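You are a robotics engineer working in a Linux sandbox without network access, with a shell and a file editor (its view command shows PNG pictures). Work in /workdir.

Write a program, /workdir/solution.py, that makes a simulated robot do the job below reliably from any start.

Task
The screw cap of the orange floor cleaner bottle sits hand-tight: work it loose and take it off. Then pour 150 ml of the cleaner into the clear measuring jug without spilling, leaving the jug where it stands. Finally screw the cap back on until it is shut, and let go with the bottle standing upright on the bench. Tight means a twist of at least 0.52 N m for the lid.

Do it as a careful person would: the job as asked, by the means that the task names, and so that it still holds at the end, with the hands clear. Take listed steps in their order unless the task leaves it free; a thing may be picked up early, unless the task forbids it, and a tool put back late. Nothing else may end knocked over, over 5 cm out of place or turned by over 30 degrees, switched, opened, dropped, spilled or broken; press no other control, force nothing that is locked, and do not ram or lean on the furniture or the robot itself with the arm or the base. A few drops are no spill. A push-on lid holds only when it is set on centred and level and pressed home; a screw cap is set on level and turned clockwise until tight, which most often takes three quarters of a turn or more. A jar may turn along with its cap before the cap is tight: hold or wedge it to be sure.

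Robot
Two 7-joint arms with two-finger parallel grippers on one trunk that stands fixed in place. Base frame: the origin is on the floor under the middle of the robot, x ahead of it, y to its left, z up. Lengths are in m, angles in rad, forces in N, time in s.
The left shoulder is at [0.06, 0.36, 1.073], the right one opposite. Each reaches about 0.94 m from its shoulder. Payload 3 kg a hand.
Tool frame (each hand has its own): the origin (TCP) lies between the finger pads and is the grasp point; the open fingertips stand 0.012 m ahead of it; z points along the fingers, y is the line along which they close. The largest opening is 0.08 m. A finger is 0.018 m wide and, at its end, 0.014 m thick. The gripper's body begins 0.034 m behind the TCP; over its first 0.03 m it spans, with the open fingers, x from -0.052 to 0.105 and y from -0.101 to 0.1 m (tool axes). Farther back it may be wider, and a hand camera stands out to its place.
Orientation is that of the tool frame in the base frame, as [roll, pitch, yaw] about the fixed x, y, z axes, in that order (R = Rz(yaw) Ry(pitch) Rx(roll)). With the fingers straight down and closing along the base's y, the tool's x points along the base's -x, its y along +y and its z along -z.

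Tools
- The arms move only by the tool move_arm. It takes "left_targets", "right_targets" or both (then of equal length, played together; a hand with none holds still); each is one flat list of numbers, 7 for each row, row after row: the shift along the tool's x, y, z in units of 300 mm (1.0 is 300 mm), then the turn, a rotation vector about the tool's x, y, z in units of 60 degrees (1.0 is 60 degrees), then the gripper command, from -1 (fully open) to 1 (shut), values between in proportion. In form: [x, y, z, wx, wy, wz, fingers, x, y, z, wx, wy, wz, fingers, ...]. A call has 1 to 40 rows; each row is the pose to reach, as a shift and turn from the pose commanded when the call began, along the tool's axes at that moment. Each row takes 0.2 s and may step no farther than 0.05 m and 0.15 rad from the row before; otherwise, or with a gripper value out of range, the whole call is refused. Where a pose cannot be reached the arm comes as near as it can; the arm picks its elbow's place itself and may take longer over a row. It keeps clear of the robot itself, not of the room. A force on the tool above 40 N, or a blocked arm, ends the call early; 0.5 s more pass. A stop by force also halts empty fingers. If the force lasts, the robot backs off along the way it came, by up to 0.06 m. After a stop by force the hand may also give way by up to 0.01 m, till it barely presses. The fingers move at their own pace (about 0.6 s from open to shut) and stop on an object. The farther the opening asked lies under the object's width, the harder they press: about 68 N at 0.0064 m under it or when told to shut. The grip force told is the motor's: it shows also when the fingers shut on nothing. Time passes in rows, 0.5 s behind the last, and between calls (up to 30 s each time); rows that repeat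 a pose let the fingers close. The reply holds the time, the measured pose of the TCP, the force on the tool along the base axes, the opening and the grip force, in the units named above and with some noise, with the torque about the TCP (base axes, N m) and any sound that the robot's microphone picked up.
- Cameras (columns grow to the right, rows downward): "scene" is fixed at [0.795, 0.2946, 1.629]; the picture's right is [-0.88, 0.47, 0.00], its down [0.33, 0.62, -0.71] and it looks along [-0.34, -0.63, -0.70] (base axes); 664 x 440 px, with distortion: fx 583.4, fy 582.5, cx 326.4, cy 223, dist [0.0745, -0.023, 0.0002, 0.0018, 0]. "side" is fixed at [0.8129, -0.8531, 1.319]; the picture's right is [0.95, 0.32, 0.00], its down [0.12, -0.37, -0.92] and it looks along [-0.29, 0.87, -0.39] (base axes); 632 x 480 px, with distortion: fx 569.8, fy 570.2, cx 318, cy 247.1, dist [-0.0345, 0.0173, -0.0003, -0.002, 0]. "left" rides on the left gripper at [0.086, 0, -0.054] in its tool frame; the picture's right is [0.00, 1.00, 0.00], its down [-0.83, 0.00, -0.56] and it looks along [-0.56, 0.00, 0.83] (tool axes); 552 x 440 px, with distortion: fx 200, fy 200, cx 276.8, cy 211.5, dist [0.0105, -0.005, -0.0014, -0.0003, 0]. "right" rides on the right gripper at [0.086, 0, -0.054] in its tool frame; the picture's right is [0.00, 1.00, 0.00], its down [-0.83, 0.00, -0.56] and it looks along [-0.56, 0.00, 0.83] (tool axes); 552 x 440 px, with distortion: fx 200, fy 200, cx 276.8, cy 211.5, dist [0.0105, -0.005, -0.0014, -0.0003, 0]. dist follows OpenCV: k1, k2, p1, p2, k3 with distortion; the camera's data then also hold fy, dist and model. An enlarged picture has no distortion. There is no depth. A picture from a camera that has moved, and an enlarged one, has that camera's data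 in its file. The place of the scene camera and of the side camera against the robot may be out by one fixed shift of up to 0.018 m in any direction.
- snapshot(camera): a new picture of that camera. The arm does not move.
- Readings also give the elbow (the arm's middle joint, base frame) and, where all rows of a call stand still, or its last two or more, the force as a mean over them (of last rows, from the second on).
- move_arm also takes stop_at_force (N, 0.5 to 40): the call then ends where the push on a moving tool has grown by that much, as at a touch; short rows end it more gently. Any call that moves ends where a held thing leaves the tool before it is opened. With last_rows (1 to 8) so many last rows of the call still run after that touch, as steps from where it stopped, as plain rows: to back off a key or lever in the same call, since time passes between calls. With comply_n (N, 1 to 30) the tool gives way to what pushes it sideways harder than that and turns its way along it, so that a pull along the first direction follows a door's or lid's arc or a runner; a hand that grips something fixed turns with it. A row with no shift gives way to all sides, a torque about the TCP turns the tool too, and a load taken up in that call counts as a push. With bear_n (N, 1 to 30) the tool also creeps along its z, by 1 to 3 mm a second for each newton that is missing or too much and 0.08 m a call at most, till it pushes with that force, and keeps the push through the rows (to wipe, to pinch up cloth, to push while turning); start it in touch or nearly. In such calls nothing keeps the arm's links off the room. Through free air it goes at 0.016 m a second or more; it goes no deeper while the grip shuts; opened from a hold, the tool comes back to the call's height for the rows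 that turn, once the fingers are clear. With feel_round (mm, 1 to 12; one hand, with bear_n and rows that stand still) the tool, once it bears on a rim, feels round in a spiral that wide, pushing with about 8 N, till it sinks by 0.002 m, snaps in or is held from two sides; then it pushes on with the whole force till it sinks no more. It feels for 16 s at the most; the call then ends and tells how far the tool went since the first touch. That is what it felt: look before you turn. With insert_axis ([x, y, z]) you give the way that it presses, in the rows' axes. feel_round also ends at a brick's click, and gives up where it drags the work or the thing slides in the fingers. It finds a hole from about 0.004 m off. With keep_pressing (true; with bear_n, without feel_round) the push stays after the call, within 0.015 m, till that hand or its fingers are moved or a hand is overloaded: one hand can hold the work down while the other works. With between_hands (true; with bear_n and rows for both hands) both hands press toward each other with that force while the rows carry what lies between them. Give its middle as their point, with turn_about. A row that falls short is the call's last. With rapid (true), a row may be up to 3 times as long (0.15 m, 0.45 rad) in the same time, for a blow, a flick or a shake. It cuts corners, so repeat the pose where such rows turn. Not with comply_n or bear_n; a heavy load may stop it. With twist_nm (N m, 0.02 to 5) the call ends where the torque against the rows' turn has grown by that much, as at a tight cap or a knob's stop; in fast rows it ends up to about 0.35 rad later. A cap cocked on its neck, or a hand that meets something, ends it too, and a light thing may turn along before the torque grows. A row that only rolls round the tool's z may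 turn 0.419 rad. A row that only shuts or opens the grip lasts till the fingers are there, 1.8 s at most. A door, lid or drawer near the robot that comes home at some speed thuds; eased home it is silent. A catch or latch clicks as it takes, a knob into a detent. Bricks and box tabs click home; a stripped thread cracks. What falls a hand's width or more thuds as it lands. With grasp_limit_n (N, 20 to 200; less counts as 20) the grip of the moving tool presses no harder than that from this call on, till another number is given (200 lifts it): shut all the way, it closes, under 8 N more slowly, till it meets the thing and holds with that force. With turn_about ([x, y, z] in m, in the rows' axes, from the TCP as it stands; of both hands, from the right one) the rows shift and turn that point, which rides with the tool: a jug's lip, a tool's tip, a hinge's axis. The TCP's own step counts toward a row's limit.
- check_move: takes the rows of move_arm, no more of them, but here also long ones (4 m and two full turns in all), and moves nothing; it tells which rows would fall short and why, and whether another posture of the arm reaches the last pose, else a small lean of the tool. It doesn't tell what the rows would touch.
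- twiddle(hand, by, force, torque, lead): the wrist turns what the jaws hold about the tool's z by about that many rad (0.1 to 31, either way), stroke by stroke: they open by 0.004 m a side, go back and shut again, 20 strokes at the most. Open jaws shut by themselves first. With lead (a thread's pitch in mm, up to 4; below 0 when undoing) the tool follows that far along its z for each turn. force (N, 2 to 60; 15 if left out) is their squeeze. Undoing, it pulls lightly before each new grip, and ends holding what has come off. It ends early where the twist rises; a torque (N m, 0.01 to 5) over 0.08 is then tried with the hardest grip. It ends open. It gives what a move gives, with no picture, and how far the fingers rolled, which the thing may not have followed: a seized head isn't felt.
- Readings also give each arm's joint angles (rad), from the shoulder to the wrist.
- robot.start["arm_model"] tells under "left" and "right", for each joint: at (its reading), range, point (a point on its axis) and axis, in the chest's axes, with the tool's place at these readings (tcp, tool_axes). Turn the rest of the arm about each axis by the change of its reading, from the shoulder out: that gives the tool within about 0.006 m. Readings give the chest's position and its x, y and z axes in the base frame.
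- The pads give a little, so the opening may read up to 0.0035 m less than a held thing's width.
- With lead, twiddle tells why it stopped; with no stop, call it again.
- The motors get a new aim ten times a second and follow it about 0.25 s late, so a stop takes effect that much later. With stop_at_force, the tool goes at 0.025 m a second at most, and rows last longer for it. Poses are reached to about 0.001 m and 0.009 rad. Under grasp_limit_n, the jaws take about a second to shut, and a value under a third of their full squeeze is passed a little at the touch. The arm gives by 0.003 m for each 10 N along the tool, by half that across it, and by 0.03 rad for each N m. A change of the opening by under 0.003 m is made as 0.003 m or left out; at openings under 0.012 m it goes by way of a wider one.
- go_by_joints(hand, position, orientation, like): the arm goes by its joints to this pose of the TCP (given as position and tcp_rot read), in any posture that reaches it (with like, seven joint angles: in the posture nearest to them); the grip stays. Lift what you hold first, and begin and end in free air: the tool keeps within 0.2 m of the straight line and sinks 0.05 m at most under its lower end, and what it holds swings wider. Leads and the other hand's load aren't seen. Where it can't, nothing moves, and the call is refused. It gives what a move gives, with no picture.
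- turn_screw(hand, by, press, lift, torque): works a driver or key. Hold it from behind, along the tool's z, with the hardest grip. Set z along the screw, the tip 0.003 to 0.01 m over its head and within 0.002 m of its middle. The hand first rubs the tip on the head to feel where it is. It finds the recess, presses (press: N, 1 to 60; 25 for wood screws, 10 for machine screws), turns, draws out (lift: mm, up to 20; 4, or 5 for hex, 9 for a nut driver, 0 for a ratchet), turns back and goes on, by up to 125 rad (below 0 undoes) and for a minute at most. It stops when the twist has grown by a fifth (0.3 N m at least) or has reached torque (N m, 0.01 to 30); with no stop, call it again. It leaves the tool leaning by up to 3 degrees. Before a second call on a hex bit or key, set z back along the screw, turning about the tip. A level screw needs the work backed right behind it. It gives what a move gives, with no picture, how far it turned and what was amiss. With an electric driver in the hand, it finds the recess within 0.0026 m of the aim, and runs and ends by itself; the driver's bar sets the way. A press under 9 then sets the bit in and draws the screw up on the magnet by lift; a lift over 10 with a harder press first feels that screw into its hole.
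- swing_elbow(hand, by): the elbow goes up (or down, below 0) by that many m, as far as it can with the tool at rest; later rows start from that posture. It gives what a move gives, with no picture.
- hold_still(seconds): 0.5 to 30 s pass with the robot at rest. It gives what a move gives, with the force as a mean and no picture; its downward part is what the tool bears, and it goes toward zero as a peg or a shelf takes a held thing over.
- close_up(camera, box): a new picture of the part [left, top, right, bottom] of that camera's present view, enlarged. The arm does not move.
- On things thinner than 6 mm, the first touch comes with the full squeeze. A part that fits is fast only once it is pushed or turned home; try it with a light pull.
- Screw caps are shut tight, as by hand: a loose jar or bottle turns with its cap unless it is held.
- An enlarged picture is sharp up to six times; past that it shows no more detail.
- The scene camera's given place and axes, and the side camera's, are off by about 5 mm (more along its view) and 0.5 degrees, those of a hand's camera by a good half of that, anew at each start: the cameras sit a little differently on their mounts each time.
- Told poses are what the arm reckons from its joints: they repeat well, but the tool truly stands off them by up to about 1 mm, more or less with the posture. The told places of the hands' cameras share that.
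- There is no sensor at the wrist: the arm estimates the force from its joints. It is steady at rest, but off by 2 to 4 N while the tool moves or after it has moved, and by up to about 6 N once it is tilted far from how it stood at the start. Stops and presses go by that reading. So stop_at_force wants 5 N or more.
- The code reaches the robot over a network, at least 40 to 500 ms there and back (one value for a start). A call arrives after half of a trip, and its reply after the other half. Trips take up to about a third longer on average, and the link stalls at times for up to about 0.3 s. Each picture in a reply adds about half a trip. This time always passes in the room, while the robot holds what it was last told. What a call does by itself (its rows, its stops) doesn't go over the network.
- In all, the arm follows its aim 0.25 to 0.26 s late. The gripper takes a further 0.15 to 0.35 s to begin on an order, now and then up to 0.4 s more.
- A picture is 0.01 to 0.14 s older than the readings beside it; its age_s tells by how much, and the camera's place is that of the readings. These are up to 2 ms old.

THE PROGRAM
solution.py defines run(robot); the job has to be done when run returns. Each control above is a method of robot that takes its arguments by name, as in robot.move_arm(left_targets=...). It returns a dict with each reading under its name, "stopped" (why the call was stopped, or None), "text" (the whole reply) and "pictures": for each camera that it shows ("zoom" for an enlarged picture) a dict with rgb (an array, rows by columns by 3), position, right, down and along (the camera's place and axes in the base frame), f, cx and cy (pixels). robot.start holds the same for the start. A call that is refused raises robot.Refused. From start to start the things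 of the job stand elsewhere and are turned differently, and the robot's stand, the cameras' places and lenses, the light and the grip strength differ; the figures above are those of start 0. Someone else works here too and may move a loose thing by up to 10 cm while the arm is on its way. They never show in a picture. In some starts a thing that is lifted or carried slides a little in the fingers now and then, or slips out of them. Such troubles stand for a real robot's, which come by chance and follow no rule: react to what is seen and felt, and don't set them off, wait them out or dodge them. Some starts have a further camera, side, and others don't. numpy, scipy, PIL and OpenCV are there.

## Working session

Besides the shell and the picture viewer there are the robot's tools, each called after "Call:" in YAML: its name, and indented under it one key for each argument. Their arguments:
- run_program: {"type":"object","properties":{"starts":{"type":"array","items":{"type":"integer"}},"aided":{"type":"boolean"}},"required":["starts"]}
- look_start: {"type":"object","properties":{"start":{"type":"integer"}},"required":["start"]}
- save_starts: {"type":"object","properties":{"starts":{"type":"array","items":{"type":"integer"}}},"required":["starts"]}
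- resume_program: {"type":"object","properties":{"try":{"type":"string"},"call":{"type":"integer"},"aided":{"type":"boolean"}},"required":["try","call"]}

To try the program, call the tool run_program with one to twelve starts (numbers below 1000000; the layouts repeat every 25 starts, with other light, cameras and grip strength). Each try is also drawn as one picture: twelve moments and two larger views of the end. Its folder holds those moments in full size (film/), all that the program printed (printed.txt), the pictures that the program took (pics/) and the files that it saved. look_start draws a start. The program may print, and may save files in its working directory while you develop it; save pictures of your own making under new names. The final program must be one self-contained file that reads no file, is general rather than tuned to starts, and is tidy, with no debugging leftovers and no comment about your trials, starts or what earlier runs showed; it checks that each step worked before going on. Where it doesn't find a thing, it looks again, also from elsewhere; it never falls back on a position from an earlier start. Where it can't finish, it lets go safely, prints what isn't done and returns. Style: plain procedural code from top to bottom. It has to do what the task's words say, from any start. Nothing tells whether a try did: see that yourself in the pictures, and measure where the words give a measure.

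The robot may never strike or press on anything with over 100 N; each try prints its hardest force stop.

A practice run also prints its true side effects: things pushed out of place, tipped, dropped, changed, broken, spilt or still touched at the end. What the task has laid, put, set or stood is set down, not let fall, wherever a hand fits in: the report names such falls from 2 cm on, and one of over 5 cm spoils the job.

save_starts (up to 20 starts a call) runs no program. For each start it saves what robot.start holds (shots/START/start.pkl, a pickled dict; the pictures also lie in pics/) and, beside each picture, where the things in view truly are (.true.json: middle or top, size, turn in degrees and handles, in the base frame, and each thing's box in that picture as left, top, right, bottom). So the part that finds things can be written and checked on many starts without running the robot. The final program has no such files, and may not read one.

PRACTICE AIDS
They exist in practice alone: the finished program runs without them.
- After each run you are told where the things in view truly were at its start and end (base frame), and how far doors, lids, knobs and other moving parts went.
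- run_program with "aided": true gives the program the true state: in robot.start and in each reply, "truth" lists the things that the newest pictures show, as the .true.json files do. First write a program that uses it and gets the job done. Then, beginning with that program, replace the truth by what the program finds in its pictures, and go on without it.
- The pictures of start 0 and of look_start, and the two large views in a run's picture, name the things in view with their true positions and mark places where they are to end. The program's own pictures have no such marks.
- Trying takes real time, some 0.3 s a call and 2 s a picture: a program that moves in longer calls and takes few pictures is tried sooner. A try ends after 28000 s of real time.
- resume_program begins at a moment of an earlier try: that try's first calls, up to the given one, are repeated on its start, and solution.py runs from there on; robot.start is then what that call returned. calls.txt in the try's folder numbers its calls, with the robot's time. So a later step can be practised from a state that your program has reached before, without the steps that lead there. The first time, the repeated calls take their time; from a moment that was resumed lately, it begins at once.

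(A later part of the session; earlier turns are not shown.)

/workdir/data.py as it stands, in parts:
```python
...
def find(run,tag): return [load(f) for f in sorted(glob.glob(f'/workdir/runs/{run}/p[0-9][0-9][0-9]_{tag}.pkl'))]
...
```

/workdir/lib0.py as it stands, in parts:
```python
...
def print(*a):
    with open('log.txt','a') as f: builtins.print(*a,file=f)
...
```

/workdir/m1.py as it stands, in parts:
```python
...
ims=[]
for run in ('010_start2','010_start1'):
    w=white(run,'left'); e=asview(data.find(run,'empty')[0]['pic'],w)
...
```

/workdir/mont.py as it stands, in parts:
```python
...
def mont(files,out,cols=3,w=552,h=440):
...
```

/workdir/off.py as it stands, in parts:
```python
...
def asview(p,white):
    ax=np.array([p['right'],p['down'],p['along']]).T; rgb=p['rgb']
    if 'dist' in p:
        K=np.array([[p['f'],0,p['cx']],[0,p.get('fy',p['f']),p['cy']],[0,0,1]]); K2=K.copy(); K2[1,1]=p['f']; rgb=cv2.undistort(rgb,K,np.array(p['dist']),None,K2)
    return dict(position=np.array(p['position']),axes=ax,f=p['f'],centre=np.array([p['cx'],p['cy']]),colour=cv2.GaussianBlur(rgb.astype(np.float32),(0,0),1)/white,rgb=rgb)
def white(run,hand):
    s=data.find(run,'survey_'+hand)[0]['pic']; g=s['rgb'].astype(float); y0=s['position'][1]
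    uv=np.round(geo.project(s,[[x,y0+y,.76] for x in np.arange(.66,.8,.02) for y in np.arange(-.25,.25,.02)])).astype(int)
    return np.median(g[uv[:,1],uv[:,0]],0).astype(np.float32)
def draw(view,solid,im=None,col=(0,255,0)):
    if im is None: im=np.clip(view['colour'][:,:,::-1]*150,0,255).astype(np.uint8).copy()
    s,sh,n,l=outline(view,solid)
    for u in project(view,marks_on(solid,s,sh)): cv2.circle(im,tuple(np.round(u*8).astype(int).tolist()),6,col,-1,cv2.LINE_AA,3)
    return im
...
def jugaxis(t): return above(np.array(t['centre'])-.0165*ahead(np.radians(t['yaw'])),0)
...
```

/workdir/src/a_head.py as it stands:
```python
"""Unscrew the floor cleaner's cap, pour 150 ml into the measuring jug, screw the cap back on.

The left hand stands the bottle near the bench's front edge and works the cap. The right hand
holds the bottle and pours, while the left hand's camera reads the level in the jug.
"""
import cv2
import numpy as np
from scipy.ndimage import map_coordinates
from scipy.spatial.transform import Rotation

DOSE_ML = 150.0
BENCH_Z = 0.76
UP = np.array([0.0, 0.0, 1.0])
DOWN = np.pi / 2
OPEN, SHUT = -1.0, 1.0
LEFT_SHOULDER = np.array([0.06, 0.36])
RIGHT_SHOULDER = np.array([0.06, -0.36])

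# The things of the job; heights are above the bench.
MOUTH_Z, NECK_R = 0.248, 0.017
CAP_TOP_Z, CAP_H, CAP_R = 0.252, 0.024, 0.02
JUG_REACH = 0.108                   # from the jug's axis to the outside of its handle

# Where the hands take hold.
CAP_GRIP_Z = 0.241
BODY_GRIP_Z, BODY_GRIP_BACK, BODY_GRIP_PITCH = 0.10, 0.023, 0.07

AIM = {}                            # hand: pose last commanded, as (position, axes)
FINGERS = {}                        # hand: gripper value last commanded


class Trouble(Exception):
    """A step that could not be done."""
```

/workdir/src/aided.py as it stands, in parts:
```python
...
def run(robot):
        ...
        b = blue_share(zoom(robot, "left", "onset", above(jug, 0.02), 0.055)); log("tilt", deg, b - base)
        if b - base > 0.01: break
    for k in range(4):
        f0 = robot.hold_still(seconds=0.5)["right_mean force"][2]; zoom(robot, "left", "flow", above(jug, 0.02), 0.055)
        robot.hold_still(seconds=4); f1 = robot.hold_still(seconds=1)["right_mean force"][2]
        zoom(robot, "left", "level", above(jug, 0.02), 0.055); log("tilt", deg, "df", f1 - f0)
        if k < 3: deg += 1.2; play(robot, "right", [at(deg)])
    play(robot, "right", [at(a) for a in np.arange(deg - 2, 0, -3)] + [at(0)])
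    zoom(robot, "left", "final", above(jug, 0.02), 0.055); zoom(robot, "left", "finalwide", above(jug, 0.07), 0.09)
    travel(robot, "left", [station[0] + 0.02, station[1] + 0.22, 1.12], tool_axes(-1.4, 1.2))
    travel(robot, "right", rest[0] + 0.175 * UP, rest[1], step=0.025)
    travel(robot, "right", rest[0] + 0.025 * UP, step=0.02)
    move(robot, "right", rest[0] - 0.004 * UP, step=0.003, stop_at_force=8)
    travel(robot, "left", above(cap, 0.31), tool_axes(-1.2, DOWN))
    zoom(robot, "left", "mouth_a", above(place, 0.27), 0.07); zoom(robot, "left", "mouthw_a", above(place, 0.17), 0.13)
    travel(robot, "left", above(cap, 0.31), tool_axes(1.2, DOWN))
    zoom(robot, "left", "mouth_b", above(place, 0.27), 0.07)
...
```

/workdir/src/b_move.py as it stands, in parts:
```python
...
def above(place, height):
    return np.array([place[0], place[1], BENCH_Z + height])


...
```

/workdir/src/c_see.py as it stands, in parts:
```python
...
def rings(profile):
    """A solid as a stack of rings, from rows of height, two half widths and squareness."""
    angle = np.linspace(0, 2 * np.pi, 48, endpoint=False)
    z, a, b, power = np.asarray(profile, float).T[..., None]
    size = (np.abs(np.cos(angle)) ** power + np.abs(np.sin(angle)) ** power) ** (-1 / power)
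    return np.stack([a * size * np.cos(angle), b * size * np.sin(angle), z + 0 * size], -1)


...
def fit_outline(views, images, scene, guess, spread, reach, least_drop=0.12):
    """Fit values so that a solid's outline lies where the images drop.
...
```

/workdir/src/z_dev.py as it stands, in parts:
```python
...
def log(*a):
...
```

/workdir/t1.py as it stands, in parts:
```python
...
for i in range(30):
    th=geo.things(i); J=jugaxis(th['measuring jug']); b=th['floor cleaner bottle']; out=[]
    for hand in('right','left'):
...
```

View /workdir/v/a.png

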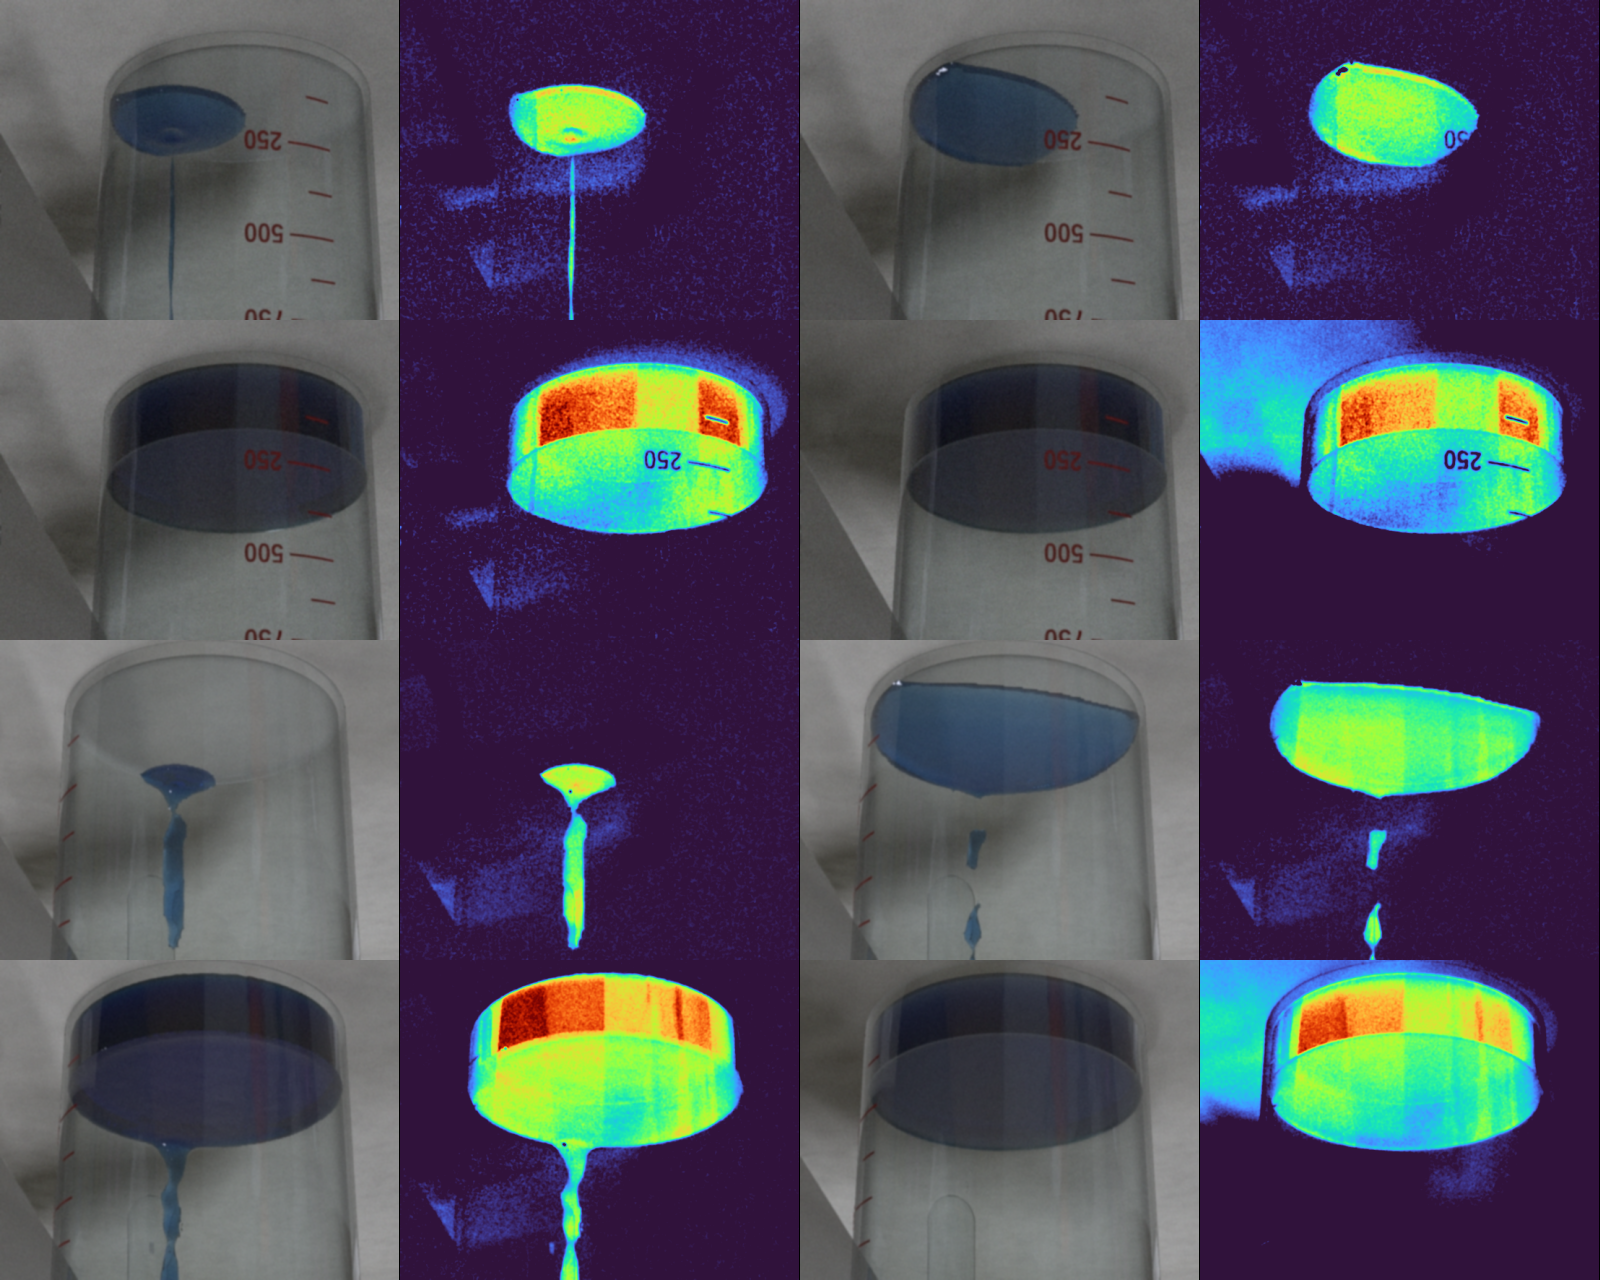

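```bash
cd /workdir && cat > liq1.py <<'E'
from off import *; from mont import mont
from scipy.optimize import least_squares
np.set_printoptions(suppress=True,precision=4,linewidth=150)
def dark(v,e):
    L=np.log((e['colour'][...,0]+.02)/(v['colour'][...,0]+.02)); return np.clip(L-np.median(L),0,.6)
run='010_start2'; w=white(run,'left'); e=asview(data.find(run,'empty')[0]['pic'],w); d=data.find(run,'level')[-1]; v=asview(d['pic'],w); J=jugaxis(d['truth']['measuring jug'])
r0=.0445
def liquid(x):
    return rings([(0,r0,r0,2),(x[3],r0+x[4]*x[3],r0+x[4]*x[3],2)])+above(x,x[2])
x,q=fit_outline([v],[dark(v,e)],lambda x,v:(v,liquid(x)),[J[0],J[1],.004,.027,.07],[.01,.01,.004,.01,.0001],.008); print(x,J,q)
ims=[draw(v,liquid(x))]
for tag in('empty','finalwide','jugside'):
    u=asview(data.find(run,tag)[0]['pic'],w); red=np.log((u['colour'][...,0]+.02)/(u['colour'][...,1]+.02))>.15
    n,lab,st,cen=cv2.connectedComponentsWithStats(red.astype(np.uint8)); zs=[]
    for k in range(1,n):
        if st[k,2]>2.2*st[k,3] and 15<st[k,4]<900:
            ray=u['axes']@np.r_[(cen[k]-u['centre'])/u['f'],1]; t=np.linspace(.1,.6,50001); P=u['position']+t[:,None]*ray
            z=P[:,2]-BENCH_Z-x[2]; ins=np.hypot(P[:,0]-x[0],P[:,1]-x[1])<r0+.002+x[4]*z
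            if ins.any(): zs.append(z[ins.argmax()])
    zs=np.sort(zs); print(tag,zs, np.pi*zs*(r0**2+r0*x[4]*zs+(x[4]*zs)**2/3)*1e6)
    ims.append(draw(u,rings([(0,r0,r0,2),(.141,r0+x[4]*.141,r0+x[4]*.141,2)])+above(x,x[2])))
z=x[3]; print('vol',np.pi*z*(r0**2+r0*x[4]*z+(x[4]*z)**2/3)*1e6)
mont(ims,'v/a.png',2)
E
python3 liq1.py; grep -n "df" runs/010_start2/log.txt
```

```text
[ 0.7584 -0.2121  0.0093  0.0224  0.07  ] [ 0.761 -0.233  0.76 ] 0.936624665671465
empty [0.0162 0.0316 0.0464 0.0607 0.0742] [103.4129 206.7975 309.9491 414.4671 517.4224]
finalwide [0.0316 0.0462 0.0606 0.0741 0.0874 0.1126 0.1127] [206.3696 309.0269 413.95   516.6749 621.5342 831.9252 832.9257]
jugside [0.1124] [830.1861]
vol 144.2835065076711
126:# tilt 90.0 df -0.05
130:# tilt 91.2 df 0.3
134:# tilt 92.4 df 0.46
138:# tilt 93.6 df 0.33
```

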